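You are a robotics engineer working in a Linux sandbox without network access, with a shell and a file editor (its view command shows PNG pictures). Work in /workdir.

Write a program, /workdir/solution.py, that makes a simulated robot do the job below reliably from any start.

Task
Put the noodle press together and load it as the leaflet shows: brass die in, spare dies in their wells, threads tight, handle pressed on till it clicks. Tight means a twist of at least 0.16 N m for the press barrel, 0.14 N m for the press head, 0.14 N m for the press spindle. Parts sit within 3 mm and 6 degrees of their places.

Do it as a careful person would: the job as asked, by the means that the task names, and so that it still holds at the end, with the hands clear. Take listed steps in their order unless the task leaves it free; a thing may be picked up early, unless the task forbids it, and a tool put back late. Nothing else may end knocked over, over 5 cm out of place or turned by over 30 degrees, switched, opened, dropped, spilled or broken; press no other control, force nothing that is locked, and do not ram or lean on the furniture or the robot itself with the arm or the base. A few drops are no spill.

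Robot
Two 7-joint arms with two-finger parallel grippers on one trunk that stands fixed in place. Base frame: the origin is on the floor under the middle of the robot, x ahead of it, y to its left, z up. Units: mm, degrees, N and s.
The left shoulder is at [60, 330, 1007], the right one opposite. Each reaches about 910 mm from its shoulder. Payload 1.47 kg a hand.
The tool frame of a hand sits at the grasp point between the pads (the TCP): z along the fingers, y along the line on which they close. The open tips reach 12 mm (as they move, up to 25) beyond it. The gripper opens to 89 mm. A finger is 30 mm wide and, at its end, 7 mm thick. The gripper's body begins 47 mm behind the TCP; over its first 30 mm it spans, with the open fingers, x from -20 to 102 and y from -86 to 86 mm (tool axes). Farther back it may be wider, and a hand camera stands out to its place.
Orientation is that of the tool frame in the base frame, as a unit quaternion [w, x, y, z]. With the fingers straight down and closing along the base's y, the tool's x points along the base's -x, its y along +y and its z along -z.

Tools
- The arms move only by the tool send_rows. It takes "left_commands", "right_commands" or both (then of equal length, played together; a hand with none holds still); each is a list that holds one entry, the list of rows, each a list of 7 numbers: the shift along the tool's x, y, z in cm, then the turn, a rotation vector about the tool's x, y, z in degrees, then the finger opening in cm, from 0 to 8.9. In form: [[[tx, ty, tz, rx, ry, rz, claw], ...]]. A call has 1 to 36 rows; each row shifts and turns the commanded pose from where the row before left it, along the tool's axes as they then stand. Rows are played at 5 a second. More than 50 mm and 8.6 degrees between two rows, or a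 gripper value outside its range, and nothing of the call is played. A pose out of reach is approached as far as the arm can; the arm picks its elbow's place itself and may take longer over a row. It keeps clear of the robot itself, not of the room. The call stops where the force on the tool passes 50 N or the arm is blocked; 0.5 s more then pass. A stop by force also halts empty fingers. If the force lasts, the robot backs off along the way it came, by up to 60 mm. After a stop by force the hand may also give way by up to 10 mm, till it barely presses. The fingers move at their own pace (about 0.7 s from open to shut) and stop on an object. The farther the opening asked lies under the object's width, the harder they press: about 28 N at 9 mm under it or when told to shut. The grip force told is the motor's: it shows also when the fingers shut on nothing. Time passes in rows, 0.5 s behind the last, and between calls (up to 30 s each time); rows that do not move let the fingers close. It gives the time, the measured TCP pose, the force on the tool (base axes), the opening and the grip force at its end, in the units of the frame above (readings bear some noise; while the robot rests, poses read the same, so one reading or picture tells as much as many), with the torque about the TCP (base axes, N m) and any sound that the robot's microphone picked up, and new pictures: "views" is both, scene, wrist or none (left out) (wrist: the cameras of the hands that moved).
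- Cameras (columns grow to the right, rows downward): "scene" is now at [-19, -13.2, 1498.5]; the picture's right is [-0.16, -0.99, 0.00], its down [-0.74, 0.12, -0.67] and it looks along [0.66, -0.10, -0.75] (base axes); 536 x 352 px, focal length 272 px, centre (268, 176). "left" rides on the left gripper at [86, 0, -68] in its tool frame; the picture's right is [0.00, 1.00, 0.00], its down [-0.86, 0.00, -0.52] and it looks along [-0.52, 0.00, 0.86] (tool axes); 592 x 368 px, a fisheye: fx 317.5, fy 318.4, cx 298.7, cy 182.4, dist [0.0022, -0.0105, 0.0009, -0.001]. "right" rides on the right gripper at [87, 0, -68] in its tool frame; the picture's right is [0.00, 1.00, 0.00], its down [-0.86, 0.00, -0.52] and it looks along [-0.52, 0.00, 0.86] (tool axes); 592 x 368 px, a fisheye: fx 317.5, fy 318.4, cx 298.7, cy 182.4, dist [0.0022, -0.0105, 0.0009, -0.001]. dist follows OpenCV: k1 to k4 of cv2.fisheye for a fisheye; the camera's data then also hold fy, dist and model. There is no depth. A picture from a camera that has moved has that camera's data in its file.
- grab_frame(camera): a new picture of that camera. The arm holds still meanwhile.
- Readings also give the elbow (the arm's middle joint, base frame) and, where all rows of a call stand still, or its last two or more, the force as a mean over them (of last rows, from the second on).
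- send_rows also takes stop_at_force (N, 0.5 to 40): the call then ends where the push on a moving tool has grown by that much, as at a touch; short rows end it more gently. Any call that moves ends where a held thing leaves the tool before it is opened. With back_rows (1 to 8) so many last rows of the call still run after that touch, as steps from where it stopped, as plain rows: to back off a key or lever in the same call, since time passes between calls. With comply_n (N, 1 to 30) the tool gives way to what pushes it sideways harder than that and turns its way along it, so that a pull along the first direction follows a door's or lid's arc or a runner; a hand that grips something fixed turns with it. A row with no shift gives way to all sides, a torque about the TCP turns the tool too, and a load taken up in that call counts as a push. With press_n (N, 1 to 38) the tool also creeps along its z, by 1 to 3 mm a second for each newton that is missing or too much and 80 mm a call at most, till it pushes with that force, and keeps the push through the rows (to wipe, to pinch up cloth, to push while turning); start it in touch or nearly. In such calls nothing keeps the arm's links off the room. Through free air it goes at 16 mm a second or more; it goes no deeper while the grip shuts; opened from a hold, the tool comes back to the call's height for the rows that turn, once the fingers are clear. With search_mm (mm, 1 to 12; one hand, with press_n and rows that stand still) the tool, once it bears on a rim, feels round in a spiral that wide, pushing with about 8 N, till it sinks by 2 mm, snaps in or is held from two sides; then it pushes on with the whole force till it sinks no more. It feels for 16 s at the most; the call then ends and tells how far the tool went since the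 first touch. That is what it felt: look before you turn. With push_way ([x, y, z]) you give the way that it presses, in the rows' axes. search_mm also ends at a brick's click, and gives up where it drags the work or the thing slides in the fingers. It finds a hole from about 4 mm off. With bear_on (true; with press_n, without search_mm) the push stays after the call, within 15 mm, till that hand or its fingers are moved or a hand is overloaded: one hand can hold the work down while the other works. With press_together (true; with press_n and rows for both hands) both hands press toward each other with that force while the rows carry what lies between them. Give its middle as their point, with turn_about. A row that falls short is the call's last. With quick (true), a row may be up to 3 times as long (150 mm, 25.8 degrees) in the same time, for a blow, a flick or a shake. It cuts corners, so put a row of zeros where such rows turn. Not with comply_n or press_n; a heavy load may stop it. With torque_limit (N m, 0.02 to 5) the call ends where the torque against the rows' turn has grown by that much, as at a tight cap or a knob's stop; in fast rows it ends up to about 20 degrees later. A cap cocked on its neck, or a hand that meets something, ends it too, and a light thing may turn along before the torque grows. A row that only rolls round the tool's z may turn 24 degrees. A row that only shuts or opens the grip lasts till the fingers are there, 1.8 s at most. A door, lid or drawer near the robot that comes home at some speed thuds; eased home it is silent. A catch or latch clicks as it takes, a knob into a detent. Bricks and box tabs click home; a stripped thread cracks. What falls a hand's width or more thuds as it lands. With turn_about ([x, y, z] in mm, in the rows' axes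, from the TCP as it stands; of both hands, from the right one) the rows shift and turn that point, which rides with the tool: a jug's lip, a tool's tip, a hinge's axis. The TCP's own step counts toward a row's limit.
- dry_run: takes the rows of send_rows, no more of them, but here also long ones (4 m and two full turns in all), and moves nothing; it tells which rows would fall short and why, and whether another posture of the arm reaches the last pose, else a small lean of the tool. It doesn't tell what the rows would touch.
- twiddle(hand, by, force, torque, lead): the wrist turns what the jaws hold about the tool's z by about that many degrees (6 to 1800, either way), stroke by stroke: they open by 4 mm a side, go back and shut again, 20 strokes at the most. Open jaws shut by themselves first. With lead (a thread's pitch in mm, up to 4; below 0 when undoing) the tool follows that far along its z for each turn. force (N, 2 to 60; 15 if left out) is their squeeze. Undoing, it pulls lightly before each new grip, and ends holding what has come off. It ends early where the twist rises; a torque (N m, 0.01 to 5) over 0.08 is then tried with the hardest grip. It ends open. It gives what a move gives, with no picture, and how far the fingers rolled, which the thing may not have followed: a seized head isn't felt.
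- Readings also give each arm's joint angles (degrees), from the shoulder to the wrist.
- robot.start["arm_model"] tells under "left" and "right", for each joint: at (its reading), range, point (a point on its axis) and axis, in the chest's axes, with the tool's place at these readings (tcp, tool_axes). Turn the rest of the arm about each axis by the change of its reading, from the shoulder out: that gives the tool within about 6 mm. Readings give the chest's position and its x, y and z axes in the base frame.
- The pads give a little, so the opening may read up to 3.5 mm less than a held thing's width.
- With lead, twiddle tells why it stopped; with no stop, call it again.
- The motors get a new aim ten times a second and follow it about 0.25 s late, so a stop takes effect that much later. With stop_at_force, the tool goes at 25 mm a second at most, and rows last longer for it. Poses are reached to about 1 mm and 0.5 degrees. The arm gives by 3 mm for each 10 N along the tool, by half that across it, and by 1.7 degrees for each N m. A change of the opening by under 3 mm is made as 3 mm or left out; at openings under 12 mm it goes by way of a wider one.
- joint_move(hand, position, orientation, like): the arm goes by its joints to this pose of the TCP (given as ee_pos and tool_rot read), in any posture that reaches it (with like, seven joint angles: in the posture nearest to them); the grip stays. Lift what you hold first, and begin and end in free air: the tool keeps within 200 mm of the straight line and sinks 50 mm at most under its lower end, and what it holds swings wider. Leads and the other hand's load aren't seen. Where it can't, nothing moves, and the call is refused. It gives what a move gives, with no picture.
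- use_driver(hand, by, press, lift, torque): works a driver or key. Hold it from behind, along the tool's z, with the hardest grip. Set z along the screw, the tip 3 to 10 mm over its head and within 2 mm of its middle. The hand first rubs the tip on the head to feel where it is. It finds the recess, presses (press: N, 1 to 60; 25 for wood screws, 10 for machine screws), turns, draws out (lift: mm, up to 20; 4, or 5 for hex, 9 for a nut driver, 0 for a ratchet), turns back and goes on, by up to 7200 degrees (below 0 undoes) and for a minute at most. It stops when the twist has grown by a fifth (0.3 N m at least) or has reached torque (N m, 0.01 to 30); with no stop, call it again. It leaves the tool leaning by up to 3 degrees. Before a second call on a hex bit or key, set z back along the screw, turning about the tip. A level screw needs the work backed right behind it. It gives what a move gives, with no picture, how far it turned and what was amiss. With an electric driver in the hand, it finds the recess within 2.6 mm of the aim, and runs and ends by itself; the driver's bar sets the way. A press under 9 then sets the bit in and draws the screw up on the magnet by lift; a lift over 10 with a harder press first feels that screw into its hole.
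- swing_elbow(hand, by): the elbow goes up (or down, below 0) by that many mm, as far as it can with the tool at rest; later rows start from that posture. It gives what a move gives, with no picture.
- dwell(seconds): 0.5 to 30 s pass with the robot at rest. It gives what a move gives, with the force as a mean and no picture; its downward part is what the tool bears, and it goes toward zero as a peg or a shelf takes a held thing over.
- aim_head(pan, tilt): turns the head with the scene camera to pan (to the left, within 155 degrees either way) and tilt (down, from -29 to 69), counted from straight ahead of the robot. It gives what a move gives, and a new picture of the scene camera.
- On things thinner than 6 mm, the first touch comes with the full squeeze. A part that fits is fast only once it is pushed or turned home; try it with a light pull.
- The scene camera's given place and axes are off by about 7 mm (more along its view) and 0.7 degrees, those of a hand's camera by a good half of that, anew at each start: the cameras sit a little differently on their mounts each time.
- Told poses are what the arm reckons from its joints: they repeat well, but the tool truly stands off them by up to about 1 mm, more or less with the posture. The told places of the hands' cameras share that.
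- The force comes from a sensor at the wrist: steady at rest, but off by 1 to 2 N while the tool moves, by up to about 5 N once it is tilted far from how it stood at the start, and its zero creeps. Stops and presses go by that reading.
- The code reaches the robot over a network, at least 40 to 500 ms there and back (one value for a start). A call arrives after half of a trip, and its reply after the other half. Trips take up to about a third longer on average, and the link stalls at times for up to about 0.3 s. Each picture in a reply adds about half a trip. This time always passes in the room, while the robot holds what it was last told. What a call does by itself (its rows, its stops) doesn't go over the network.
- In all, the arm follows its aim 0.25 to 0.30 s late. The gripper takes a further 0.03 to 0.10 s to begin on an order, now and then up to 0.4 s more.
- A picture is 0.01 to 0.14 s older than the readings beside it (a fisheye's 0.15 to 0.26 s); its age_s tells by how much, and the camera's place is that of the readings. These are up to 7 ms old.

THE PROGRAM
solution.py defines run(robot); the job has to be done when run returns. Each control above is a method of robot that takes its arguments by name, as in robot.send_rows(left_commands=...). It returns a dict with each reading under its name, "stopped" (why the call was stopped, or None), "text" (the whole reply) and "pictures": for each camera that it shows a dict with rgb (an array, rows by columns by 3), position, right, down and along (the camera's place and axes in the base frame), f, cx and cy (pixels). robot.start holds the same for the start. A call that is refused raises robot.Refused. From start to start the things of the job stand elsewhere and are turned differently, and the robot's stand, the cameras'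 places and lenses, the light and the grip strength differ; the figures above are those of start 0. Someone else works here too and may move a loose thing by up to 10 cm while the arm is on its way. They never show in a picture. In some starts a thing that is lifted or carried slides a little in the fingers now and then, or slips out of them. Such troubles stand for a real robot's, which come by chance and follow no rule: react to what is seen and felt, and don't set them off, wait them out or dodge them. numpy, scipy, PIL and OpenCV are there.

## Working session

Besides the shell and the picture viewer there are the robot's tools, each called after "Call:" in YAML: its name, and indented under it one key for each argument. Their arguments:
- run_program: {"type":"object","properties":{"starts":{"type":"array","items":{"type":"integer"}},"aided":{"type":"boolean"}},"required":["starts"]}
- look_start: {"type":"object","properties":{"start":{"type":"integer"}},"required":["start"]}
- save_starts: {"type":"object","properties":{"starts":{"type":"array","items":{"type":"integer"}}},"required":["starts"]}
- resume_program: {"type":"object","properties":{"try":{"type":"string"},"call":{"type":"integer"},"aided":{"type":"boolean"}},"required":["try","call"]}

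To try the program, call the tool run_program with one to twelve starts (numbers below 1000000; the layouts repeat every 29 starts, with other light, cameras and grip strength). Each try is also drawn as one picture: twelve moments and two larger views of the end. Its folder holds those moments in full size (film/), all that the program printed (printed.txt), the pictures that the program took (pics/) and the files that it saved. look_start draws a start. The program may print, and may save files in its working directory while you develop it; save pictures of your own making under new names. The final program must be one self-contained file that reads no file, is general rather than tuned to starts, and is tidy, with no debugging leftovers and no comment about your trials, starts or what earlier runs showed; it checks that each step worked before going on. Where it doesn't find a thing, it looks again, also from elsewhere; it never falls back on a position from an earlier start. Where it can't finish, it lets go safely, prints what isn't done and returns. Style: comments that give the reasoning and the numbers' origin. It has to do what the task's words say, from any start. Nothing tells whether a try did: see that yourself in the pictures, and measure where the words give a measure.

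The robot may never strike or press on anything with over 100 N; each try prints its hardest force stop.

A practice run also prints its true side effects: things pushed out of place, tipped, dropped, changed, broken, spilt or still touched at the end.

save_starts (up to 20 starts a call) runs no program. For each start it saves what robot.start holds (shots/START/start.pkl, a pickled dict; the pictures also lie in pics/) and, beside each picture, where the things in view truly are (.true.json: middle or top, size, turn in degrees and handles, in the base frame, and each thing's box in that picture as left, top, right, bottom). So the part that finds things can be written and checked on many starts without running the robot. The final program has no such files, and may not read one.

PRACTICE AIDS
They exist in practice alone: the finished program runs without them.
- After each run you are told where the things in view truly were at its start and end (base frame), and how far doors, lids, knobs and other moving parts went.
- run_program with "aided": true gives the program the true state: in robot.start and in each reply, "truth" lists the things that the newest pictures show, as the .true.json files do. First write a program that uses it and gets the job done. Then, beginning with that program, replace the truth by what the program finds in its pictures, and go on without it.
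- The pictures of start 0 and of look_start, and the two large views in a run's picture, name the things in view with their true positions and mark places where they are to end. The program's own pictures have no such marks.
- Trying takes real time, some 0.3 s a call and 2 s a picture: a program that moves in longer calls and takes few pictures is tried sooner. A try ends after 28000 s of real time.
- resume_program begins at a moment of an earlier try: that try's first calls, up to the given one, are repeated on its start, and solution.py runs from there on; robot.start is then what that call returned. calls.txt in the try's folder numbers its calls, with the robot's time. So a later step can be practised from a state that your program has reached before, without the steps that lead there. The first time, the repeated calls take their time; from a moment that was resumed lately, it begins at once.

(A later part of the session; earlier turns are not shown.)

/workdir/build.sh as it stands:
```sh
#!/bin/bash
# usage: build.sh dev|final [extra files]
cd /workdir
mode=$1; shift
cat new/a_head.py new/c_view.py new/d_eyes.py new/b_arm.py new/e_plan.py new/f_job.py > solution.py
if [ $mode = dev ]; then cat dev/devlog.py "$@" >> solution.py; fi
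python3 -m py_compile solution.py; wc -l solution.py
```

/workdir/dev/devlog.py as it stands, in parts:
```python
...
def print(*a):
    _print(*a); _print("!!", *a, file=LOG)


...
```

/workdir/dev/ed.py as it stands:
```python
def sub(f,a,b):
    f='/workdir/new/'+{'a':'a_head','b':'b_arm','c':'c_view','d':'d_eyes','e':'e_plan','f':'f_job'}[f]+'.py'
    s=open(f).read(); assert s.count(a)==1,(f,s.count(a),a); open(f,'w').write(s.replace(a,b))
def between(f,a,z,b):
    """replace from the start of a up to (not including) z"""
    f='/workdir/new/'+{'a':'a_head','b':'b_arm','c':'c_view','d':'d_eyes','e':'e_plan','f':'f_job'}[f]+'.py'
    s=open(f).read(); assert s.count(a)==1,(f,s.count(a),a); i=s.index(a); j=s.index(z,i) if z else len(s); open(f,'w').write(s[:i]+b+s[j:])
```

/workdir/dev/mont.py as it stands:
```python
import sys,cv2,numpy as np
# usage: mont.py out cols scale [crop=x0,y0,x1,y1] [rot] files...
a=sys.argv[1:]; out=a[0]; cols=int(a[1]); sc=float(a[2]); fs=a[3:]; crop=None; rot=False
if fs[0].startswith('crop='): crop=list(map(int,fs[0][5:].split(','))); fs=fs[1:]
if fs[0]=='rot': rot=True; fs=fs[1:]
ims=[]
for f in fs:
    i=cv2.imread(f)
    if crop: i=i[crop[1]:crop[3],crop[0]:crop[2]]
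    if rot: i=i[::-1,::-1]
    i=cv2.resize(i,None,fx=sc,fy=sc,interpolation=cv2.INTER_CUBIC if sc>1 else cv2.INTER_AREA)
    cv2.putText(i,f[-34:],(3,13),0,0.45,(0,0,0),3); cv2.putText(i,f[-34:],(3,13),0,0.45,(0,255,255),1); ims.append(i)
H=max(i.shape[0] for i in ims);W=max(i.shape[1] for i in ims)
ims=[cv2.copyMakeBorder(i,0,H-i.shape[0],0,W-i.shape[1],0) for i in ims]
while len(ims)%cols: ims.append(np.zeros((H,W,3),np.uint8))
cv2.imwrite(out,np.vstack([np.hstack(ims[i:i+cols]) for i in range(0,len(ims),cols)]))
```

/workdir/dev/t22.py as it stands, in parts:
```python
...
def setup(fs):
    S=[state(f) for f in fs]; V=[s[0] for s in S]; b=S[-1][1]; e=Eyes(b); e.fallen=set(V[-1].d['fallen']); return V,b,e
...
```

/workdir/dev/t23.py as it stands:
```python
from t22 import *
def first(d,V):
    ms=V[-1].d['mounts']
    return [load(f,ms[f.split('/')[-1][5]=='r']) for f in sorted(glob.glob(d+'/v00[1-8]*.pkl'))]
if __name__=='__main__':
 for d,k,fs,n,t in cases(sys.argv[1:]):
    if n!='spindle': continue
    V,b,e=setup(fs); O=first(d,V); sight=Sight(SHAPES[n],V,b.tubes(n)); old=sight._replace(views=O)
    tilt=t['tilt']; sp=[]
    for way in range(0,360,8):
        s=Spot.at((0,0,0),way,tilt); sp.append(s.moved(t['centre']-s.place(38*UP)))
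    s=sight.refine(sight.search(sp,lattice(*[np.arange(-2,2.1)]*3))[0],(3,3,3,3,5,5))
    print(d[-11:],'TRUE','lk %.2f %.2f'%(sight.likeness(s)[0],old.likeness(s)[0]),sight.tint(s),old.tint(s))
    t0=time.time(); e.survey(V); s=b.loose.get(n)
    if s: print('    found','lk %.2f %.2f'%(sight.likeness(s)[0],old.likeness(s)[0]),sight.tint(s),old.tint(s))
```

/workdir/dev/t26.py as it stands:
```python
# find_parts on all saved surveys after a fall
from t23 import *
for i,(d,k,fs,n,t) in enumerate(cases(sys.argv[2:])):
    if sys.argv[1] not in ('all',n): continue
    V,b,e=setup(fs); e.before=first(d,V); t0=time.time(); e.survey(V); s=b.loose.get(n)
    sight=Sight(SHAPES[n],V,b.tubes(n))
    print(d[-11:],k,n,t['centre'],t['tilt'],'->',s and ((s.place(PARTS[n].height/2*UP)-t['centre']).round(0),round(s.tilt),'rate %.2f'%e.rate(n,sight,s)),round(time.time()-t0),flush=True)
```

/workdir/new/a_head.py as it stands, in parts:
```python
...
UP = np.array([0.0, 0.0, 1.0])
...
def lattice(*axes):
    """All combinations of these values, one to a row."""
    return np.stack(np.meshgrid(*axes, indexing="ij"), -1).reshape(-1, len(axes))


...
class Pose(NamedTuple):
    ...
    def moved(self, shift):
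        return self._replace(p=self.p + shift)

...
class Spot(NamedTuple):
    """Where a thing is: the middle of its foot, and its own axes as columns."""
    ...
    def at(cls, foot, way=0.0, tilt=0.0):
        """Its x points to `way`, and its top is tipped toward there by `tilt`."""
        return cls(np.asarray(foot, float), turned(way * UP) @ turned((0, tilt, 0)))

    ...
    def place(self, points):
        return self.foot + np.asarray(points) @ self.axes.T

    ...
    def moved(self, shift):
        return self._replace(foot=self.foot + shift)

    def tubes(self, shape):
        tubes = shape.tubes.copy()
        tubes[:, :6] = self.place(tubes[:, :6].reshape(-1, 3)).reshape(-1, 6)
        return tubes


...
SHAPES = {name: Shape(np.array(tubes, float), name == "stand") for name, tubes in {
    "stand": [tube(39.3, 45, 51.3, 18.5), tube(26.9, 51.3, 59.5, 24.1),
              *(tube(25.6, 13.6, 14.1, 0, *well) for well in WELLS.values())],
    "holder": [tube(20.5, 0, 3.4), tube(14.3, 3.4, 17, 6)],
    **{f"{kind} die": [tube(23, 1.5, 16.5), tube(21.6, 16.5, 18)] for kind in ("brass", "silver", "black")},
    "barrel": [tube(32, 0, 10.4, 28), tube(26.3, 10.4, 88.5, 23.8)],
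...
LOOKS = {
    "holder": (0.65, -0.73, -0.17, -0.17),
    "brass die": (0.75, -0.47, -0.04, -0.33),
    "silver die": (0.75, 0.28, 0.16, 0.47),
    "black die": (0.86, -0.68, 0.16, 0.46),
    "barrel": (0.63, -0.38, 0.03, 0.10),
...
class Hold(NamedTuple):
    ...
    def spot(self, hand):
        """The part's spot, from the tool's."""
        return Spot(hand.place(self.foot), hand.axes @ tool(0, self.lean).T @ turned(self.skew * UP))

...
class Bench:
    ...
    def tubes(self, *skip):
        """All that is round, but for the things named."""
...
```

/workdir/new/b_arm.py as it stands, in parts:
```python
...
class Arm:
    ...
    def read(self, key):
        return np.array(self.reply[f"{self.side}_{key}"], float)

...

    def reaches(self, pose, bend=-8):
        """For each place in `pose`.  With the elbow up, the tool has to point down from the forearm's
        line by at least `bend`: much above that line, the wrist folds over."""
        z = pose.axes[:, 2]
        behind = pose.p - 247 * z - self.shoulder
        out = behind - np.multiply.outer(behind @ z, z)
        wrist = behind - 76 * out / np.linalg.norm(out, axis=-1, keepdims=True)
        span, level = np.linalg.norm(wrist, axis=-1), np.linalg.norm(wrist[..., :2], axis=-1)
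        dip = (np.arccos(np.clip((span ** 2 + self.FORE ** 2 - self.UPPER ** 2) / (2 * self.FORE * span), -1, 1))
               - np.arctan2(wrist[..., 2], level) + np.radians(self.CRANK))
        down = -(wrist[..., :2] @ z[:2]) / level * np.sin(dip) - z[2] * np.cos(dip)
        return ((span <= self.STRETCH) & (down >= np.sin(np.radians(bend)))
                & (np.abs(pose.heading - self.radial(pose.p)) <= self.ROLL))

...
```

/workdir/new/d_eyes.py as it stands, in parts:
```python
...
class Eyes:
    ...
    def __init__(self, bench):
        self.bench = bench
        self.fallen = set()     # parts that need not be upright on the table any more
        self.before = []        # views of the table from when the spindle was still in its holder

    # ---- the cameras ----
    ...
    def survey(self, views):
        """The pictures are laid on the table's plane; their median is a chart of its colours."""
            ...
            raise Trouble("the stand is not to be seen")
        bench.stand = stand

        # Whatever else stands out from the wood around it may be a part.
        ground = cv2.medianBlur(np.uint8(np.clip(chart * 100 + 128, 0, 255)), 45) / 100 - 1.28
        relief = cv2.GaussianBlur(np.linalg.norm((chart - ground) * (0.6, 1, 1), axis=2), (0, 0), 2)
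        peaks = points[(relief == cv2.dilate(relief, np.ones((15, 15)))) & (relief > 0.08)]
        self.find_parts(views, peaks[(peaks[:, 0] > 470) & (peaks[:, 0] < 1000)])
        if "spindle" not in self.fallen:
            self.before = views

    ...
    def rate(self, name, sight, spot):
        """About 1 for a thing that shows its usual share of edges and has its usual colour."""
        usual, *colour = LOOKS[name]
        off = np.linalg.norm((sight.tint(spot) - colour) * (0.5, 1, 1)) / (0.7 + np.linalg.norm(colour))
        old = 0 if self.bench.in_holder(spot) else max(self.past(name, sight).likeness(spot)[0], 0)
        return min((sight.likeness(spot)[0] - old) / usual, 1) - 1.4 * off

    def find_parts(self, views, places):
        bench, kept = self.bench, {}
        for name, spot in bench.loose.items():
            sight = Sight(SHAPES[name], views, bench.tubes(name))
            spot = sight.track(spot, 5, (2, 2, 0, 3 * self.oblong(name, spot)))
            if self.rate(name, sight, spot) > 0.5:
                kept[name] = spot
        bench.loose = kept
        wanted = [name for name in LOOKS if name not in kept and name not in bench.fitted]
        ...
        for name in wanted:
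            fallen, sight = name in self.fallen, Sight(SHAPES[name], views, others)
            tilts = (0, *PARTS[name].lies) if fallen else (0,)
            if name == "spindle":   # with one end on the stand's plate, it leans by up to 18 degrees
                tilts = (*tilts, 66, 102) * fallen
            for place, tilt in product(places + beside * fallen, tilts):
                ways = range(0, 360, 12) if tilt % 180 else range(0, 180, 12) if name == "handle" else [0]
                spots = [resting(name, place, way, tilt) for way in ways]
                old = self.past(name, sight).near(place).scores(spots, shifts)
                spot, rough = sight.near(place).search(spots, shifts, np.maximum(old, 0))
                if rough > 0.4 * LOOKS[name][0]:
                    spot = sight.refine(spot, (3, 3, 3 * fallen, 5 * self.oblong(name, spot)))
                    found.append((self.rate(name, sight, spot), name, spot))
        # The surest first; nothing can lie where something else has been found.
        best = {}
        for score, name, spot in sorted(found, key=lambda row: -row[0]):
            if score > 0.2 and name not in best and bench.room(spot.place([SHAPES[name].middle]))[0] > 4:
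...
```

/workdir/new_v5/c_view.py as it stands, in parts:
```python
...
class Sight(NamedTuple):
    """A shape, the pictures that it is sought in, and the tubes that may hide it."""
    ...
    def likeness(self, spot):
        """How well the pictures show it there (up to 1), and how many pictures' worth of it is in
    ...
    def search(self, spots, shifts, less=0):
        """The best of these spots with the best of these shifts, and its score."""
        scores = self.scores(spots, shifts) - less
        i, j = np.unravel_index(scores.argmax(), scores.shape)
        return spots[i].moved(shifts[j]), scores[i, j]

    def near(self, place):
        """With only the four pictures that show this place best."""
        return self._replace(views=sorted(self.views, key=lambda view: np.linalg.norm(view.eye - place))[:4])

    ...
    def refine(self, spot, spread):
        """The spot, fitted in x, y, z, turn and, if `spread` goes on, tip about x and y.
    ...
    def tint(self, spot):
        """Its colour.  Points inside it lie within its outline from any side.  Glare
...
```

```bash
cd /workdir && sed -i 's/def reaches(self, pose, bend=-8)/def reaches(self, pose, bend=-15)/' new/b_arm.py && export OMP_NUM_THREADS=1 OPENBLAS_NUM_THREADS=1
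(python3 dev/t14.py 1 > /tmp/c1.txt 2>&1 & python3 dev/t19.py 056 055_start4[2-4] > /tmp/s1.txt 2>&1; wait); for i in 1; do diff <(sed 's/ [0-9]*s [0-9]*s room.*//' /tmp/b$i.txt) <(sed 's/ [0-9]*s [0-9]*s room.*//' /tmp/c$i.txt); done; cat /tmp/s1.txt; cat dev/t22.py
```

```text
056_start48 39 barrel 3 err [-1.  0. -0.] tilt 0 raw 0/0 rate 0.91 lk 0.71 13s 
056_start48 57 dough 3 err [-0.  1. -1.] tilt 0 raw 0/0 rate 0.90 lk 0.75 4s 
056_start48 62 dough 3 err [-0.  0. -0.] tilt 0 raw 0/0 rate 0.92 lk 0.73 4s 
056_start48 100 spindle 3 err [-0. -0. -0.] tilt 84 raw 83/84 rate 0.84 lk 0.51 5s 
056_start48 119 handle 3 err [-1.  0. -0.] tilt 0 raw 0/0 rate 0.91 lk 0.62 8s 
056_start48 133 handle 3 err [-1.  0.  0.] tilt 180 raw 180/180 rate 0.91 lk 0.63 8s <<<
056_start48 139 handle 3 err [-1.  0. -1.] tilt 90 raw 90/90 rate 0.57 lk 0.65 7s 
056_start48 145 handle 3 err [-0. -0.  0.] tilt 180 raw 180/180 rate 0.97 lk 0.67 8s <<<
056_start48 221 silver die 3 err [-0.  1. -1.] tilt 9 raw 9/10 rate 0.75 lk 0.77 4s 
056_start48 227 silver die 3 err [-0. -0. -0.] tilt 0 raw 0/0 rate 0.98 lk 0.79 5s 
056_start49 39 barrel 3 err [1. 1. 0.] tilt 0 raw 0/0 rate 0.87 lk 0.74 11s 
056_start49 57 dough 3 err [2. 0. 1.] tilt 90 raw 88/92 rate 0.84 lk 0.63 4s 
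056_start49 62 dough 3 err [ 1. -1.  1.] tilt 90 raw 88/92 rate 0.88 lk 0.60 4s 
056_start49 78 dough 3 err [1. 0. 0.] tilt 0 raw 0/180 rate 0.87 lk 0.72 3s 
056_start49 96 piston 3 err [1. 0. 0.] tilt 0 raw 0/0 rate 0.88 lk 0.90 3s 
056_start49 115 head 3 err [ 0.  1. -1.] tilt 20 raw 20/20 rate 0.80 lk 0.74 6s 
056_start49 121 head 3 err [1. 1. 0.] tilt 0 raw 1/0 rate 0.93 lk 0.82 6s 
056_start49 140 spindle 3 err [0. 1. 0.] tilt 84 raw 82/84 rate 0.63 lk 0.48 4s 
056_start49 164 black die 3 err [-0.  1.  1.] tilt 0 raw 1/0 rate 0.80 lk 0.74 4s 
056_start49 170 black die 3 err [1. 0. 0.] tilt 0 raw 1/0 rate 0.92 lk 0.88 4s 
056_start50 44 brass die 3 err [-0.  1. -1.] tilt 0 raw 1/0 rate 0.71 lk 0.81 4s 
056_start50 67 dough 3 err [-0.  1. -0.] tilt 90 raw 88/88 rate 0.86 lk 0.60 3s 
056_start50 72 dough 3 err [-1. -1. -0.] tilt 90 raw 89/88 rate 0.80 lk 0.56 4s 
056_start50 77 dough 3 err [ 0.  0. -1.] tilt 0 raw 1/0 rate 0.92 lk 0.66 4s 
056_start50 137 silver die 3 err [ 0.  0. -1.] tilt 0 raw 1/0 rate 0.98 lk 0.78 4s 
056_start51 34 brass die 3 err [ 0. -1. -1.] tilt 23 raw 23/23 rate 0.96 lk 0.73 5s 
056_start51 40 brass die 3 err [-0. -0. -0.] tilt 0 raw 1/0 rate 0.91 lk 0.72 5s 
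056_start51 60 barrel 3 err [-0. -0. -0.] tilt 0 raw 0/0 rate 0.92 lk 0.70 10s 
056_start51 83 piston 3 err [-1. -1. -0.] tilt 0 raw 1/0 rate 0.89 lk 0.89 3s 
056_start51 97 piston 3 err [-0. -0. -0.] tilt 0 raw 1/0 rate 0.86 lk 0.89 3s 
056_start51 131 black die 3 err [-0. -0. -0.] tilt 0 raw 0/0 rate 0.95 lk 0.87 4s 
056_start51 152 silver die 3 err [-0. -0. -1.] tilt 21 raw 21/21 rate 0.82 lk 0.77 4s 
056_start52 34 brass die 3 err [ 0. -0. -1.] tilt 23 raw 23/25 rate 0.89 lk 0.80 4s 
056_start52 43 brass die 3 err [ 0.  0. -0.] tilt 0 raw 1/0 rate 0.81 lk 0.77 5s 
056_start52 62 barrel 3 err [ 0. -1. -0.] tilt 94 raw 94/94 rate 0.44 lk 0.57 11s 
056_start52 75 barrel 3 err [ 1. -0.  1.] tilt 94 raw 94/94 rate 0.43 lk 0.56 11s 
056_start52 101 barrel 3 err [ 1. -0.  1.] tilt 94 raw 94/94 rate 0.45 lk 0.58 11s 
056_start52 125 barrel 3 err [ 1. -1. -0.] tilt 94 raw 94/94 rate 0.43 lk 0.57 10s 
056_start52 138 barrel 3 err [ 1. -0.  1.] tilt 94 raw 94/94 rate 0.43 lk 0.57 11s 
056_start52 167 silver die 3 err [ 0.  0. -0.] tilt 0 raw 1/0 rate 0.92 lk 0.75 5s 
056_start53 34 brass die 3 err [ 0.  0. -0.] tilt 18 raw 18/18 rate 0.96 lk 0.78 5s 
056_start53 148 black die 3 err [-0.  0.  0.] tilt 0 raw 1/0 rate 0.98 lk 0.85 5s 
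056_start53 180 silver die 3 err [-58. 137.  -2.] tilt 68 raw 68/19 rate 0.35 lk 0.41 4s <<<
055_start42 39 barrel 3 err [ 0. -1.  0.] tilt 0 raw 0/0 rate 0.73 lk 0.73 10s 
055_start42 71 piston 3 err [ 0.  0. -0.] tilt 57 raw 57/53 rate 0.75 lk 0.80 3s 
055_start42 161 black die 3 err [-0. -1.  0.] tilt 0 raw 1/0 rate 0.92 lk 0.81 5s 
055_start43 48 brass die 3 err [0. 0. 0.] tilt 0 raw 0/0 rate 0.58 lk 0.87 5s 
055_start43 54 brass die 3 err [ 0.  0. -0.] tilt 0 raw 1/0 rate 0.82 lk 0.82 5s 
055_start43 73 barrel 3 err [ 1.  1. -0.] tilt 0 raw 0/0 rate 0.59 lk 0.81 10s 
055_start44 34 brass die 3 err [ 0.  0. -0.] tilt 0 raw 3/180 rate 0.75 lk 0.81 4s 
055_start44 62 piston 3 err [-43. 198.  -0.] tilt 0 raw 6/0 rate 0.81 lk 0.88 3s <<<
055_start44 87 head 3 err [ 1. -0.  0.] tilt 21 raw 21/21 rate 0.74 lk 0.68 6s 
055_start44 93 head 3 err [ 0.  0. -0.] tilt 0 raw 1/0 rate 0.49 lk 0.80 6s 
055_start44 112 spindle 3 err [-55. 120. -14.] tilt 144 raw 144/66 rate 0.64 lk 0.44 4s <<<
055_start44 204 black die 3 err [ 0.  0. -0.] tilt 0 raw 1/0 rate 0.95 lk 0.84 4s 
055_start44 226 silver die 3 err [ 0. -1. -0.] tilt 0 raw 7/0 rate 0.97 lk 0.84 5s 
055_start44 242 silver die 3 err [ 1.  0. -0.] tilt 0 raw 1/0 rate 0.99 lk 0.85 5s 
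from t21 import *
def setup(fs):
    S=[state(f) for f in fs]; V=[s[0] for s in S]; b=S[-1][1]; e=Eyes(b); e.fallen=set(V[-1].d['fallen']); return V,b,e
if __name__=='__main__':
 for d,k,fs,n,t in cases(sys.argv[1:]):
    if n!='spindle': continue
    V,b,e=setup(fs); sight=Sight(SHAPES[n],V,b.tubes(n))
    tilt=t['tilt']; sp=[]
    for way in range(0,360,8):
        s=Spot.at((0,0,0),way,tilt); sp.append(s.moved(t['centre']-s.place(38*UP)))
    s=sight.refine(sight.search(sp,lattice(*[np.arange(-2,2.1)]*3))[0],(3,3,3,3,5,5))
    print(d[-11:],'TRUE',s.place(38*UP).round(0),t['centre'],round(s.tilt),tilt,'lk %.2f'%sight.likeness(s)[0],'rate %.2f'%e.rate(n,sight,s),'ev %.0f'%sight.evidence(s),sight.tint(s))
    t0=time.time(); e.survey(V); s=b.loose.get(n)
    if s: print('    found',s.place(38*UP).round(0),round(s.tilt),'lk %.2f'%sight.likeness(s)[0],'rate %.2f'%e.rate(n,sight,s),'ev %.0f'%sight.evidence(s),sight.tint(s),round(time.time()-t0))
```

```bash
cd /workdir && cat dev/t21.py | head -30; grep -n -A8 'INJECT silver' runs/056_start53/log.txt | cut -c1-200 | head -30; grep -n -A12 'survey stand' runs/056_start53/log.txt | grep -E 'survey|silver' | tail -12 | cut -c1-200
```

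```text
# all surveys after a fall: what is found for the fallen parts
exec(open('/workdir/dev/lib.py').read())
import re
def cases(runs):
  for run in runs:
    for logf in sorted(glob.glob(f'/workdir/runs/{run}*/log.txt')):
      d = os.path.dirname(logf); L=open(logf).read().split('\n'); last=None
      for i,l in enumerate(L):
        m = re.match(r'\* v(\d+)_\w_survey_ survey', l)
        if not m or int(m[1])<10: continue
        k=int(m[1]); fs=[glob.glob(f'{d}/v{j:03d}*.pkl')[0] for j in range(k-7,k+1)]
        if not all('survey' in f for f in fs): continue
        D=pickle.load(open(fs[-1],'rb'))
        miss=[n for n in PARTS if n in D['fallen'] and n not in D['loose'] and n not in D['fitted']]
        if not miss or miss[0] not in D['known']: continue
        n=miss[0]; t=D['known'][n]
        # the latest truth for it
        if (n,t['centre'])==last: continue
        last=(n,t['centre'])
        yield d,k,fs,n,t
if __name__=='__main__':
  for d,k,fs,n,t in cases(sys.argv[1:]):
    D=pickle.load(open(fs[-1],'rb')); st=Spot(*D['stand'])
    print(d[-11:],k,n,t['centre'],t['tilt'],st.local(np.array(t['centre'])).round(0))
238:## INJECT silver die at 9/12 foot [ 668.1 -147.2  780.4] rel [   0.6 -100.3   45.2] 
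239-!! Trouble: the silver die is not in the right hand.
240- free_hand t746 r n0 h-93 l-11 d[0.0 0.0 0.0] F[-0.2  0.2  0.4] Tz-0.01 g12.1/0  
241- free_hand t748 r n5 h-93 l-11 d[ 0.1 -0.4  0.3] F[-0.2  0.3  0.1] Tz-0.02 g12.1/0  
242-   TRUTH MOVED silver die [582.0, -291.0, 744.0] [676.0, -169.0, 751.0] 19
243-* v166_l_survey_ survey stand [670.6 -46.5 735.2] err[0.6 0.5 0.2] leaflet [940.0 -90.0 735.2]
244-     head [800.3 113.0 735.2] t0 err[ 0.3 -0.0  0.2]
245-     dough [ 630.0 -208.8  735.2] t0 err[0.0 0.2 0.2]
246-     holder [ 765.2 -364.8  735.2] t0 
279:* v188_l_survey_ survey stand [670.5 -46.5 735.2] err[0.5 0.5 0.2] leaflet [940.0 -93.0 735.2]
288-     silver die [607.6 -29.4 754.3] t90 err[-59.4 139.5   3.3] tilt 90/19 way -0/-103.0 [13s]
295:* v198_r_survey_ survey stand [670.4 -46.4 735.2] err[0.4 0.6 0.2] leaflet [940.0 -93.0 735.2]
304-     silver die [610.1 -34.3 754.3] t90 err[-56.9 134.5   3.3] tilt 90/19 way -1/-103.0 [5s]
305-* v201_r_regard_silver_die study n3 lk0.41 [620.7 -38.7 730.4] err[-63.7 130.4 -17.3] tilt 69/19 way -181/-103.0 [4s]
306-* plan silver die NONE real1178 [3s]
307-* plan silver die NONE real1181 [3s]
318:* v209_l_survey_ survey stand [670.5 -46.4 735.2] err[0.5 0.6 0.2] leaflet [940.0 -96.0 735.2]
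327-     silver die [606.9 -34.1 755.7] t90 err[-60.1 134.7   4.7] tilt 90/19 way -1/-103.0 [13s]
334:* v219_r_survey_ survey stand [670.4 -46.1 735.2] err[0.4 0.9 0.2] leaflet [940.0 -90.0 735.2]
343-     silver die [610.0 -38.2 755.7] t90 err[-57.0 130.6   4.7] tilt 90/19 way -1/-103.0
344-!! Not done: brass die, barrel, dough, piston, head, spindle, handle, silver die.
```

```bash
cd /workdir/dev && export OMP_NUM_THREADS=1 OPENBLAS_NUM_THREADS=1 && cat > t29.py <<'EOF'
from t23 import *
d='/workdir/runs/056_start53'
for k in (166,188,198):
    fs=[glob.glob(f'{d}/v{j:03d}*.pkl')[0] for j in range(k-7,k+1)]
    V,b,e=setup(fs); n='silver die'; b.loose.pop(n,None); e.before=first(d,V)
    sight=Sight(SHAPES[n],V,b.tubes(n)); old=sight._replace(views=e.before)
    c=np.array([676,-169,751.])
    for tilt in (0,19):
        sp=[]
        for way in range(0,360,20):
            s=Spot.at((0,0,0),way,tilt); sp.append(s.moved(c-s.place(9*UP)))
        s,r=sight.near(c).search(sp,lattice(*[np.arange(-4,4.1)]*3))
        s=sight.refine(s,(3,3,3,0))
        print(k,tilt,'rough %.2f'%r,s.place(9*UP),'lk %.2f old %.2f rate %.2f'%(sight.likeness(s)[0],old.likeness(s)[0],e.rate(n,sight,s)),sight.tint(s))
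        s=sight.refine(s,(3,3,3,3,8,8))
        print('    6dof',s.place(9*UP),round(s.tilt),'lk %.2f old %.2f rate %.2f'%(sight.likeness(s)[0],old.likeness(s)[0],e.rate(n,sight,s)),sight.tint(s))
    e.survey(V); s=b.loose.get(n)
    if s: print('  found',s.place(9*UP),round(s.tilt),'lk %.2f old %.2f rate %.2f'%(sight.likeness(s)[0],old.likeness(s)[0],e.rate(n,sight,s)),sight.tint(s))
EOF
python3 t29.py; sed -n 246,278p ../runs/056_start53/log.txt | cut -c1-200; python3 mont.py /tmp/m.png 2 1 ../runs/056_start53/v16[0-3]*.png
```

```text
166 0 rough 0.72 [ 675.29 -171.49  754.08] lk 0.53 old 0.04 rate 0.48 [-0.13  0.15  0.43]
    6dof [ 675.92 -168.7   749.72] 17 lk 0.67 old 0.06 rate 0.68 [-0.11  0.17  0.45]
166 19 rough 0.78 [ 676.23 -168.42  749.6 ] lk 0.67 old 0.06 rate 0.68 [-0.11  0.17  0.45]
    6dof [ 675.95 -168.68  749.69] 17 lk 0.67 old 0.06 rate 0.68 [-0.11  0.17  0.45]
  found [620.   -30.79 754.47] 90 lk 0.68 old 0.67 rate 0.57 [0.12 0.1  0.18]
188 0 rough 0.70 [ 676.13 -170.36  747.14] lk 0.55 old 0.08 rate 0.46 [-0.2   0.17  0.43]
    6dof [ 675.77 -168.65  749.54] 17 lk 0.69 old 0.06 rate 0.67 [-0.16  0.17  0.44]
188 19 rough 0.76 [ 676.83 -168.7   749.54] lk 0.68 old 0.07 rate 0.65 [-0.18  0.17  0.43]
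    6dof [ 675.76 -168.63  749.59] 17 lk 0.69 old 0.06 rate 0.68 [-0.16  0.17  0.44]
  found [616.61 -29.45 754.31] 90 lk 0.59 old 0.52 rate 0.41 [0.01 0.11 0.16]
198 0 rough 0.73 [ 675.63 -170.94  751.36] lk 0.58 old 0.06 rate 0.54 [-0.14  0.15  0.45]
    6dof [ 675.96 -168.61  748.59] 17 lk 0.70 old 0.06 rate 0.69 [-0.16  0.17  0.45]
198 19 rough 0.78 [ 676.2  -168.39  748.75] lk 0.69 old 0.06 rate 0.68 [-0.16  0.17  0.45]
    6dof [ 675.96 -168.57  748.67] 17 lk 0.70 old 0.06 rate 0.69 [-0.16  0.17  0.45]
  found [619.83 -42.98 754.49] 90 lk 0.70 old 0.71 rate 0.59 [0.16 0.11 0.17]
     holder [ 765.2 -364.8  735.2] t0 
     barrel [862.7 251.2 735.2] t0 err[-0.3 -0.8  0.2]
     handle [ 753.4 -236.9  735.2] t0 err[0.4 0.1 0.2] tilt 0/0 way -259/-79.0
     piston [ 608.6 -402.5  735.2] t0 err[ 0.6 -0.5  0.2]
     spindle [ 765.2 -365.0  735.2] t0 err[ 0.2 -0.0  0.2]
     brass die [585.9  15.5 740.6] t0 err[-1.1  0.5 -0.4] tilt 0/18 way -1/-151.0
     silver die [629.0 -31.0 754.5] t90 err[-56.0 138.2   3.5] tilt 90/19 way -181/-103.0 [14s]
!! Trouble: the silver die is no longer where it was.
 free_hand t798 l n0 h-68 l10 d[-0.2 -0.5 -0.1] F[-0.3 -0.5 -0.2] Tz0.00 g73.2/0  
 free_hand t800 l n5 h-68 l10 d[ 0.5 -0.2  0.1] F[-0.4 -0.6 -0.4] Tz0.00 g73.2/0  
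* v177_r_survey_ survey stand [670.5 -46.5 735.2] err[0.5 0.5 0.2] leaflet [940.0 -90.0 735.2]
     head [800.4 112.9 735.2] t0 err[ 0.4 -0.1  0.2]
     dough [ 630.2 -209.0  735.2] t0 err[0.2 0.0 0.2]
     holder [ 765.0 -364.6  735.2] t0 
     barrel [862.6 251.0 735.2] t0 err[-0.4 -1.0  0.2]
     handle [ 753.3 -236.9  735.2] t0 err[0.3 0.1 0.2] tilt 0/0 way -259/-79.0
     piston [ 608.3 -402.1  735.2] t0 err[ 0.3 -0.1  0.2]
     spindle [ 765.1 -364.7  735.2] t0 err[0.1 0.3 0.2]
     brass die [585.3  15.2 740.6] t0 err[-1.7  0.2 -0.4] tilt 0/18 way -1/-151.0
     silver die [629.3 -35.8 754.5] t90 err[-55.7 133.4   3.5] tilt 90/19 way -181/-103.0 [5s]
* v180_r_regard_silver_die study n3 lk0.41 [626.6 -31.8 745.8] err[-57.7 137.4  -1.8] tilt 68/19 way -181/-103.0 [7s]
* plan silver die NONE real1040 [4s]
* plan silver die NONE real1043 [4s]
* plan silver die NONE real1047 [4s]
* plan silver die NONE real1051 [4s]
* plan silver die NONE real1054 [3s]
* plan silver die NONE real1058 [4s]
* plan silver die NONE real1063 [4s]
* plan silver die NONE real1065
* plan silver die NONE real1067
!! Trouble: no hand can take the silver die where it is.
 free_hand t863 r n0 h-7 l10 d[0.0 0.1 0.1] F[0.3 0.8 0.6] Tz-0.03 g71.9/0  
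 free_hand t865 r n5 h-7 l10 d[ 0.0 -0.3 -0.2] F[-0.1  0.6  0.6] Tz-0.03 g71.9/0  
```

View /tmp/m.png

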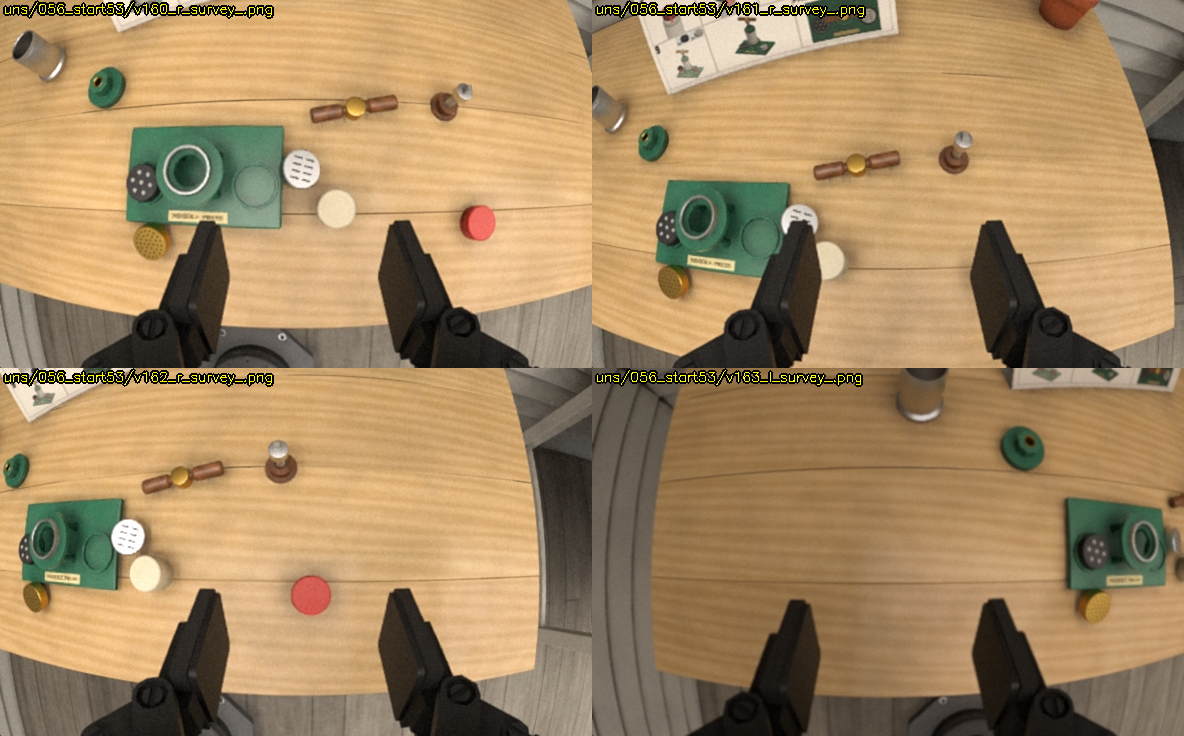

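```bash
cd /workdir && cat > /tmp/e3.py <<'EOF'
exec(open('dev/ed.py').read())
sub('d','''        self.before = []        # views of the table from when the spindle was still in its holder
''','''        self.before = {}        # for each part, the last survey's views from before it was taken
''')
between('d','        if "spindle" not in self.fallen:\n','    def find_parts(','''        self.before.update({name: views for name in LOOKS if name not in self.fallen})

    def past(self, name, sight, spot):
        """A part on its side shows little more than straight lines, as do the label and the table's
        edge.  So what could be taken for it while it was still standing is counted against it."""
        return sight._replace(views=self.before.get(name, []) if 45 < spot.tilt < 150 else [])

    def rate(self, name, sight, spot):
        """About 1 for a thing that shows its usual share of edges and has its usual colour."""
        usual, *colour = LOOKS[name]
        off = np.linalg.norm((sight.tint(spot) - colour) * (0.5, 1, 1)) / (0.7 + np.linalg.norm(colour))
        old = max(self.past(name, sight, spot).likeness(spot)[0], 0)
        return min((sight.likeness(spot)[0] - old) / usual, 1) - 1.4 * off

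''')
sub('d','old = self.past(name, sight).near(place)','old = self.past(name, sight, spots[0]).near(place)')
EOF
python3 /tmp/e3.py; cd dev; sed -i 's/e.before=first(d,V)/e.before=dict.fromkeys(PARTS,first(d,V))/' t26.py; export OMP_NUM_THREADS=1 OPENBLAS_NUM_THREADS=1
(timeout 560 python3 t26.py all 056 054_start3[6-8] > /tmp/f0.txt 2>&1 & timeout 560 python3 t26.py all 055 054_start39 054_start4 > /tmp/f1.txt 2>&1; wait); cat /tmp/f0.txt /tmp/f1.txt | sed 's/array//'
```

```text
056_start48 36 barrel [794.0, 126.0, 780.0] 0 -> (([-0., -0.,  0.]), 0, 'rate 0.96') 31
056_start48 54 dough [687.0, -148.0, 770.0] 0 -> (([-0.,  0., -0.]), 0, 'rate 0.90') 15
056_start48 97 spindle [589.0, -534.0, 745.0] 84 -> (([ 0., -0., -1.]), 84, 'rate 0.80') 47
056_start48 116 handle [764.0, -250.0, 745.0] 0 -> (([-1., -0.,  1.]), 0, 'rate 0.98') 30
056_start48 130 handle [748.0, -189.0, 745.0] 180 -> (([-1., -0.,  0.]), 0, 'rate 0.88') 40
056_start48 167 handle [638.0, -106.0, 10.0] 0 -> None 34
056_start49 36 barrel [612.0, 293.0, 780.0] 0 -> (([1., 1., 1.]), 0, 'rate 0.92') 39
056_start49 54 dough [578.0, -67.0, 756.0] 92 -> (([1., 2., 1.]), 90, 'rate 0.60') 16
056_start49 93 piston [685.0, -261.0, 747.0] 0 -> (([2., 0., 2.]), 0, 'rate 0.84') 16
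056_start49 112 head [740.0, 61.0, 761.0] 20 -> (([ 4.,  4., -6.]), 0, 'rate 0.68') 47
056_start49 137 spindle [699.0, -264.0, 745.0] 84 -> (([ 1.,  1., -0.]), 84, 'rate 0.68') 53
056_start49 161 black die [691.0, 48.0, 762.0] 0 -> (([ 2.,  0., -1.]), 0, 'rate 0.87') 20
056_start50 31 brass die [599.0, -18.0, 744.0] 0 -> (([ 1.,  1., -1.]), 0, 'rate 0.96') 21
056_start50 64 dough [763.0, -203.0, 756.0] 88 -> (([ 1., -1., -2.]), 90, 'rate 0.67') 16
056_start50 112 black die [734.0, 18.0, 760.0] 7 -> (([ 2.,  0., -4.]), 0, 'rate 0.88') 18
056_start50 134 silver die [671.0, -167.0, 744.0] 0 -> (([ 1.,  0., -1.]), 0, 'rate 0.87') 22
056_start51 31 brass die [619.0, 13.0, 752.0] 23 -> (([-1.,  1., -5.]), 0, 'rate 0.78') 18
056_start51 80 piston [579.0, -247.0, 747.0] 0 -> (([-1., -0.,  1.]), 0, 'rate 0.90') 14
056_start51 128 black die [615.0, 73.0, 744.0] 0 -> (([-1., -0., -2.]), 0, 'rate 0.94') 19
056_start51 149 silver die [622.0, -138.0, 751.0] 21 -> (([-2.,  0., -4.]), 0, 'rate 0.73') 20
056_start52 31 brass die [712.0, -46.0, 800.0] 25 -> (([-1.,  1., -4.]), 0, 'rate 0.76') 19
055_start42 36 barrel [788.0, 79.0, 780.0] 0 -> (([ 1., -1.,  0.]), 0, 'rate 0.75') 31
055_start42 59 piston [724.0, -62.0, 884.0] 53 -> (([  2.,  -1., -23.]), 0, 'rate 0.46') 13
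055_start42 158 black die [668.0, 67.0, 744.0] 0 -> (([ 0., -0., -1.]), 0, 'rate 0.86') 25
055_start43 45 brass die [616.0, 48.0, 762.0] 0 -> (([ 1.,  1., -1.]), 0, 'rate 0.98') 20
055_start43 70 barrel [850.0, 169.0, 780.0] 0 -> (([2., 1., 0.]), 0, 'rate 0.95') 44
055_start44 31 brass die [633.0, 12.0, 744.0] 180 -> (([ 1., -0., -1.]), 0, 'rate 0.93') 19
055_start44 59 piston [616.0, -279.0, 747.0] 0 -> (([-42., 197.,   0.]), 0, 'rate 0.87') 14
055_start44 84 head [743.0, 89.0, 761.0] 21 -> (([ -1.,  -1., -13.]), 180, 'rate 0.55') 46
055_start44 109 spindle [747.0, -131.0, 755.0] 66 -> (([ 3.,  1., -1.]), 66, 'rate 0.56') 50
055_start44 201 black die [624.0, 114.0, 744.0] 0 -> (([ 1.,  0., -1.]), 0, 'rate 0.95') 70
055_start45 31 brass die [554.0, 48.0, 744.0] 0 -> (([ 16., -37.,  -1.]), 0, 'rate 0.93') 20
055_start45 64 head [751.0, 152.0, 751.0] 0 -> (([-11., -36., -19.]), 180, 'rate 0.92') 39
055_start45 93 black die [679.0, 53.0, 762.0] 0 -> (([ 0., -1., -2.]), 0, 'rate 0.80') 17
055_start46 36 barrel [731.0, 204.0, 780.0] 0 -> (([1., 0., 0.]), 0, 'rate 0.93') 32
055_start46 54 dough [693.0, -201.0, 757.0] 0 -> (([-0.,  1.,  1.]), 0, 'rate 0.99') 16
055_start46 72 piston [692.0, -202.0, 758.0] 90 -> (([ 1., -1., -0.]), 90, 'rate 0.65') 14
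055_start46 214 spindle [697.0, -119.0, 786.0] 0 -> (([ 1.,  0., -1.]), 0, 'rate 0.73') 47
```

```bash
cd /workdir && grep -n "in_holder" new/* ; ./build.sh dev dev/x2.py
```

```text
new/a_head.py:330:    def in_holder(self, spot):
new/d_eyes.py:183:        if name == "spindle" and self.bench.in_holder(spot):
1943 solution.py
```

Call:
run_program:
  starts: [48,50,51,52,53,54]
  aided: true

```text
start 48: the program ran to its end; ended at 1099 s after 360 calls; force stops 0; side effects: none; picture: runs/061_start48/film.png
truly, at the start (base frame, mm): noodle press stand middle [685.0, -52.0, 765.0], turned -114.0 degrees; brass die middle [577.0, 116.0, 744.0], turned -91.0 degrees; dough roll middle [690.0, -244.0, 757.0], turned -74.0 degrees; press piston middle [575.0, -395.0, 747.0], turned -83.0 degrees; silver die middle [543.0, -289.0, 744.0], turned -105.0 degrees; black die middle [625.0, 238.0, 744.0], turned -82.0 degrees; press barrel middle [797.0, 244.0, 780.0], turned -120.0 degrees; press head middle [709.0, 142.0, 751.0], turned -90.0 degrees; press spindle middle [765.0, -365.0, 773.0], turned -90.0 degrees; press handle middle [768.0, -269.0, 745.0], turned -75.0 degrees
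truly, at the end (base frame, mm): noodle press stand middle [685.0, -52.0, 765.0], turned -114.0 degrees; brass die middle [685.0, -53.0, 796.0], turned -111.0 degrees; dough roll middle [690.0, -244.0, 757.0], turned -74.0 degrees; press piston middle [575.0, -395.0, 747.0], turned -83.0 degrees; silver die middle [646.0, -112.0, 757.0], turned -89.0 degrees; black die middle [701.0, 17.0, 757.0], turned -78.0 degrees; press barrel middle [865.0, 53.0, 765.0], turned 6.0 degrees; press head middle [709.0, 142.0, 751.0], turned -90.0 degrees; press spindle middle [765.0, -365.0, 773.0], turned -90.0 degrees; press handle middle [768.0, -269.0, 745.0], turned -75.0 degrees
Trouble: the barrel is not in the left hand.
Trouble: no hand can take the barrel where it is.
Trouble: no hand can take the barrel where it is.
Trouble: no hand can take the barrel where it is.
Trouble: no hand can take the barrel where it is.
Trouble: no hand can take the barrel where it is.
Trouble: no hand can take the barrel where it is.
Trouble: no hand can take the barrel where it is.
Trouble: the black die is not in the left hand.
Not done: barrel, dough, piston, head, spindle, handle.

start 50: the program ran to its end; ended at 2392 s after 1357 calls; force stops 0; side effects: none; picture: runs/061_start50/film.png
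truly, at the start (base frame, mm): noodle press stand middle [765.0, -48.0, 765.0], turned -75.0 degrees; brass die middle [539.0, 3.0, 744.0], turned -106.0 degrees; dough roll middle [762.0, -244.0, 757.0], turned -113.0 degrees; press piston middle [607.0, -295.0, 747.0], turned -89.0 degrees; silver die middle [625.0, -190.0, 744.0], turned -77.0 degrees; black die middle [564.0, 93.0, 744.0], turned -89.0 degrees; press barrel middle [649.0, 274.0, 780.0], turned -87.0 degrees; press head middle [646.0, 122.0, 751.0], turned -88.0 degrees; press spindle middle [765.0, -365.0, 773.0], turned -90.0 degrees; press handle middle [696.0, -273.0, 745.0], turned -83.0 degrees
truly, at the end (base frame, mm): noodle press stand middle [765.0, -48.0, 765.0], turned -75.0 degrees; silver die middle [771.0, -120.0, 757.0], turned -50.0 degrees; black die middle [736.0, 16.0, 757.0], turned -71.0 degrees; press barrel middle [765.0, -48.0, 833.0], turned -62.0 degrees; press head middle [765.0, -48.0, 885.0], turned -67.0 degrees; press spindle middle [765.0, -48.0, 911.0], turned -83.0 degrees; press handle middle [765.0, -48.0, 947.0], turned 2.0 degrees
Trouble: the brass die is not in the right hand.
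Trouble: the dough is not in the right hand.
Trouble: the right hand did not arrive (stopped in row 3 (right hand): the held thing left the tool; the commanded pose is now the measured one).
Trouble: the handle does not find the spindle's square.
Trouble: the black die is not in the left hand.
Trouble: the silver die is not in the right hand.
The press is assembled and loaded.

start 51: the program ran to its end; ended at 1547 s after 718 calls; force stops 0; side effects: none; picture: runs/061_start51/film.png
truly, at the start (base frame, mm): noodle press stand middle [698.0, -65.0, 765.0], turned -88.0 degrees; brass die middle [660.0, 106.0, 744.0], turned -87.0 degrees; dough roll middle [547.0, -81.0, 757.0], turned -97.0 degrees; press piston middle [535.0, -313.0, 747.0], turned -83.0 degrees; silver die middle [552.0, -158.0, 744.0], turned -56.0 degrees; black die middle [581.0, 97.0, 744.0], turned -105.0 degrees; press barrel middle [669.0, 282.0, 780.0], turned -93.0 degrees; press head middle [798.0, 150.0, 751.0], turned -62.0 degrees; press spindle middle [765.0, -365.0, 773.0], turned -90.0 degrees; press handle middle [748.0, -266.0, 745.0], turned -61.0 degrees
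truly, at the end (base frame, mm): noodle press stand middle [698.0, -65.0, 765.0], turned -88.0 degrees; silver die middle [689.0, -136.0, 757.0], turned 46.0 degrees; black die middle [682.0, 4.0, 757.0], turned -112.0 degrees; press barrel middle [698.0, -65.0, 833.0], turned -32.0 degrees; press head middle [698.0, -65.0, 885.0], turned -38.0 degrees; press spindle middle [698.0, -65.0, 911.0], turned -70.0 degrees; press handle middle [698.0, -65.0, 947.0], turned 14.0 degrees
Trouble: the brass die is not in the left hand.
Trouble: the left hand did not arrive (8 mm off).
Trouble: the piston is not in the right hand.
Trouble: the black die is not in the left hand.
Trouble: the silver die is not in the right hand.
The press is assembled and loaded.

start 52: the program ran to its end; ended at 1166 s after 429 calls; force stops 0; side effects: none; picture: runs/061_start52/film.png
truly, at the start (base frame, mm): noodle press stand middle [714.0, -48.0, 765.0], turned -77.0 degrees; brass die middle [582.0, 52.0, 744.0], turned -88.0 degrees; dough roll middle [547.0, -124.0, 757.0], turned -83.0 degrees; press piston middle [692.0, -396.0, 747.0], turned -99.0 degrees; silver die middle [558.0, -244.0, 744.0], turned -125.0 degrees; black die middle [646.0, 220.0, 744.0], turned -120.0 degrees; press barrel middle [811.0, 227.0, 780.0], turned -113.0 degrees; press head middle [753.0, 129.0, 751.0], turned -106.0 degrees; press spindle middle [765.0, -365.0, 773.0], turned -90.0 degrees; press handle middle [743.0, -248.0, 745.0], turned -73.0 degrees
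truly, at the end (base frame, mm): noodle press stand middle [714.0, -48.0, 765.0], turned -77.0 degrees; brass die middle [714.0, -48.0, 796.0], turned -27.0 degrees; dough roll middle [547.0, -124.0, 757.0], turned -83.0 degrees; press piston middle [692.0, -396.0, 747.0], turned -99.0 degrees; silver die middle [718.0, -118.0, 757.0], turned -84.0 degrees; black die middle [687.0, 18.0, 757.0], turned -127.0 degrees; press barrel middle [800.0, -3.0, 764.0], turned 24.0 degrees; press head middle [753.0, 129.0, 751.0], turned -106.0 degrees; press spindle middle [765.0, -365.0, 773.0], turned -90.0 degrees; press handle middle [743.0, -248.0, 745.0], turned -73.0 degrees
Trouble: the brass die is not in the left hand.
Trouble: the barrel is not in the left hand.
Trouble: no hand can take the barrel where it is.
Trouble: no hand can take the barrel where it is.
Trouble: no hand can take the barrel where it is.
Trouble: no hand can take the barrel where it is.
Trouble: no hand can take the barrel where it is.
Trouble: no hand can take the barrel where it is.
Trouble: no hand can take the barrel where it is.
Trouble: the black die is no longer where it was.
Trouble: the silver die is not in the right hand.
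Not done: barrel, dough, piston, head, spindle, handle.

start 53: the program ran to its end; ended at 1770 s after 824 calls; force stops 0; side effects: none; picture: runs/061_start53/film.png
truly, at the start (base frame, mm): noodle press stand middle [670.0, -47.0, 765.0], turned -91.0 degrees; brass die middle [552.0, 72.0, 744.0], turned -122.0 degrees; dough roll middle [630.0, -209.0, 757.0], turned -82.0 degrees; press piston middle [608.0, -402.0, 747.0], turned -64.0 degrees; silver die middle [581.0, -291.0, 744.0], turned -94.0 degrees; black die middle [591.0, 163.0, 744.0], turned -88.0 degrees; press barrel middle [863.0, 252.0, 780.0], turned -111.0 degrees; press head middle [800.0, 113.0, 751.0], turned -85.0 degrees; press spindle middle [765.0, -365.0, 773.0], turned -90.0 degrees; press handle middle [753.0, -237.0, 745.0], turned -79.0 degrees
truly, at the end (base frame, mm): noodle press stand middle [670.0, -47.0, 765.0], turned -91.0 degrees; press piston middle [670.0, -46.0, 861.0], turned -31.0 degrees; silver die middle [657.0, -116.0, 757.0], turned -76.0 degrees; black die middle [660.0, 23.0, 757.0], turned -104.0 degrees; press barrel middle [670.0, -47.0, 832.0], turned -48.0 degrees; press head middle [566.0, 269.0, 751.0], turned -172.0 degrees; press spindle middle [765.0, -365.0, 773.0], turned -90.0 degrees; press handle middle [753.0, -237.0, 745.0], turned -79.0 degrees
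Trouble: the brass die is not in the left hand.
Trouble: the brass die is no longer where it was.
Trouble: the barrel is not in the left hand.
Trouble: the dough is not in the right hand.
Trouble: the dough is not in its place.
Trouble: the head is not in the left hand.
Trouble: the head is no longer where it was.
Trouble: the head is no longer where it was.
Trouble: the left hand did not arrive (7 mm off).
Trouble: the head is no longer where it was.
Trouble: the head is no longer where it was.
Trouble: the head is no longer where it was.
Trouble: the head is no longer where it was.
Trouble: the black die is not in the left hand.
Not done: head, spindle, handle.

start 54: the program ran to its end; ended at 1450 s after 652 calls; force stops 0; side effects: none; picture: runs/061_start54/film.png
truly, at the start (base frame, mm): noodle press stand middle [711.0, -49.0, 765.0], turned -93.0 degrees; brass die middle [552.0, -11.0, 744.0], turned -87.0 degrees; dough roll middle [689.0, -251.0, 757.0], turned -85.0 degrees; press piston middle [531.0, -358.0, 747.0], turned -113.0 degrees; silver die middle [692.0, -330.0, 744.0], turned -78.0 degrees; black die middle [565.0, 88.0, 744.0], turned -90.0 degrees; press barrel middle [704.0, 286.0, 780.0], turned -116.0 degrees; press head middle [787.0, 134.0, 751.0], turned -68.0 degrees; press spindle middle [765.0, -365.0, 773.0], turned -90.0 degrees; press handle middle [858.0, -142.0, 745.0], turned -82.0 degrees
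truly, at the end (base frame, mm): noodle press stand middle [711.0, -49.0, 765.0], turned -93.0 degrees; silver die middle [695.0, -119.0, 757.0], turned -92.0 degrees; black die middle [703.0, 22.0, 757.0], turned -103.0 degrees; press barrel middle [711.0, -49.0, 832.0], turned 104.0 degrees; press head middle [711.0, -49.0, 885.0], turned -31.0 degrees; press spindle middle [747.0, -358.0, 756.0], turned -109.0 degrees; press handle middle [858.0, -142.0, 745.0], turned -82.0 degrees
Trouble: the brass die is not in the left hand.
Trouble: the barrel is not in the left hand.
Trouble: the piston is not in the right hand.
Trouble: the right hand did not arrive (9 mm off).
Trouble: the right hand did not arrive (8 mm off).
Trouble: the spindle is no longer where it was.
Trouble: no hand can take the spindle where it is.
Trouble: no hand can take the spindle where it is.
Trouble: no hand can take the spindle where it is.
Trouble: no hand can take the spindle where it is.
Trouble: no hand can take the spindle where it is.
Trouble: the silver die is not in the right hand.
Not done: spindle, handle.
```

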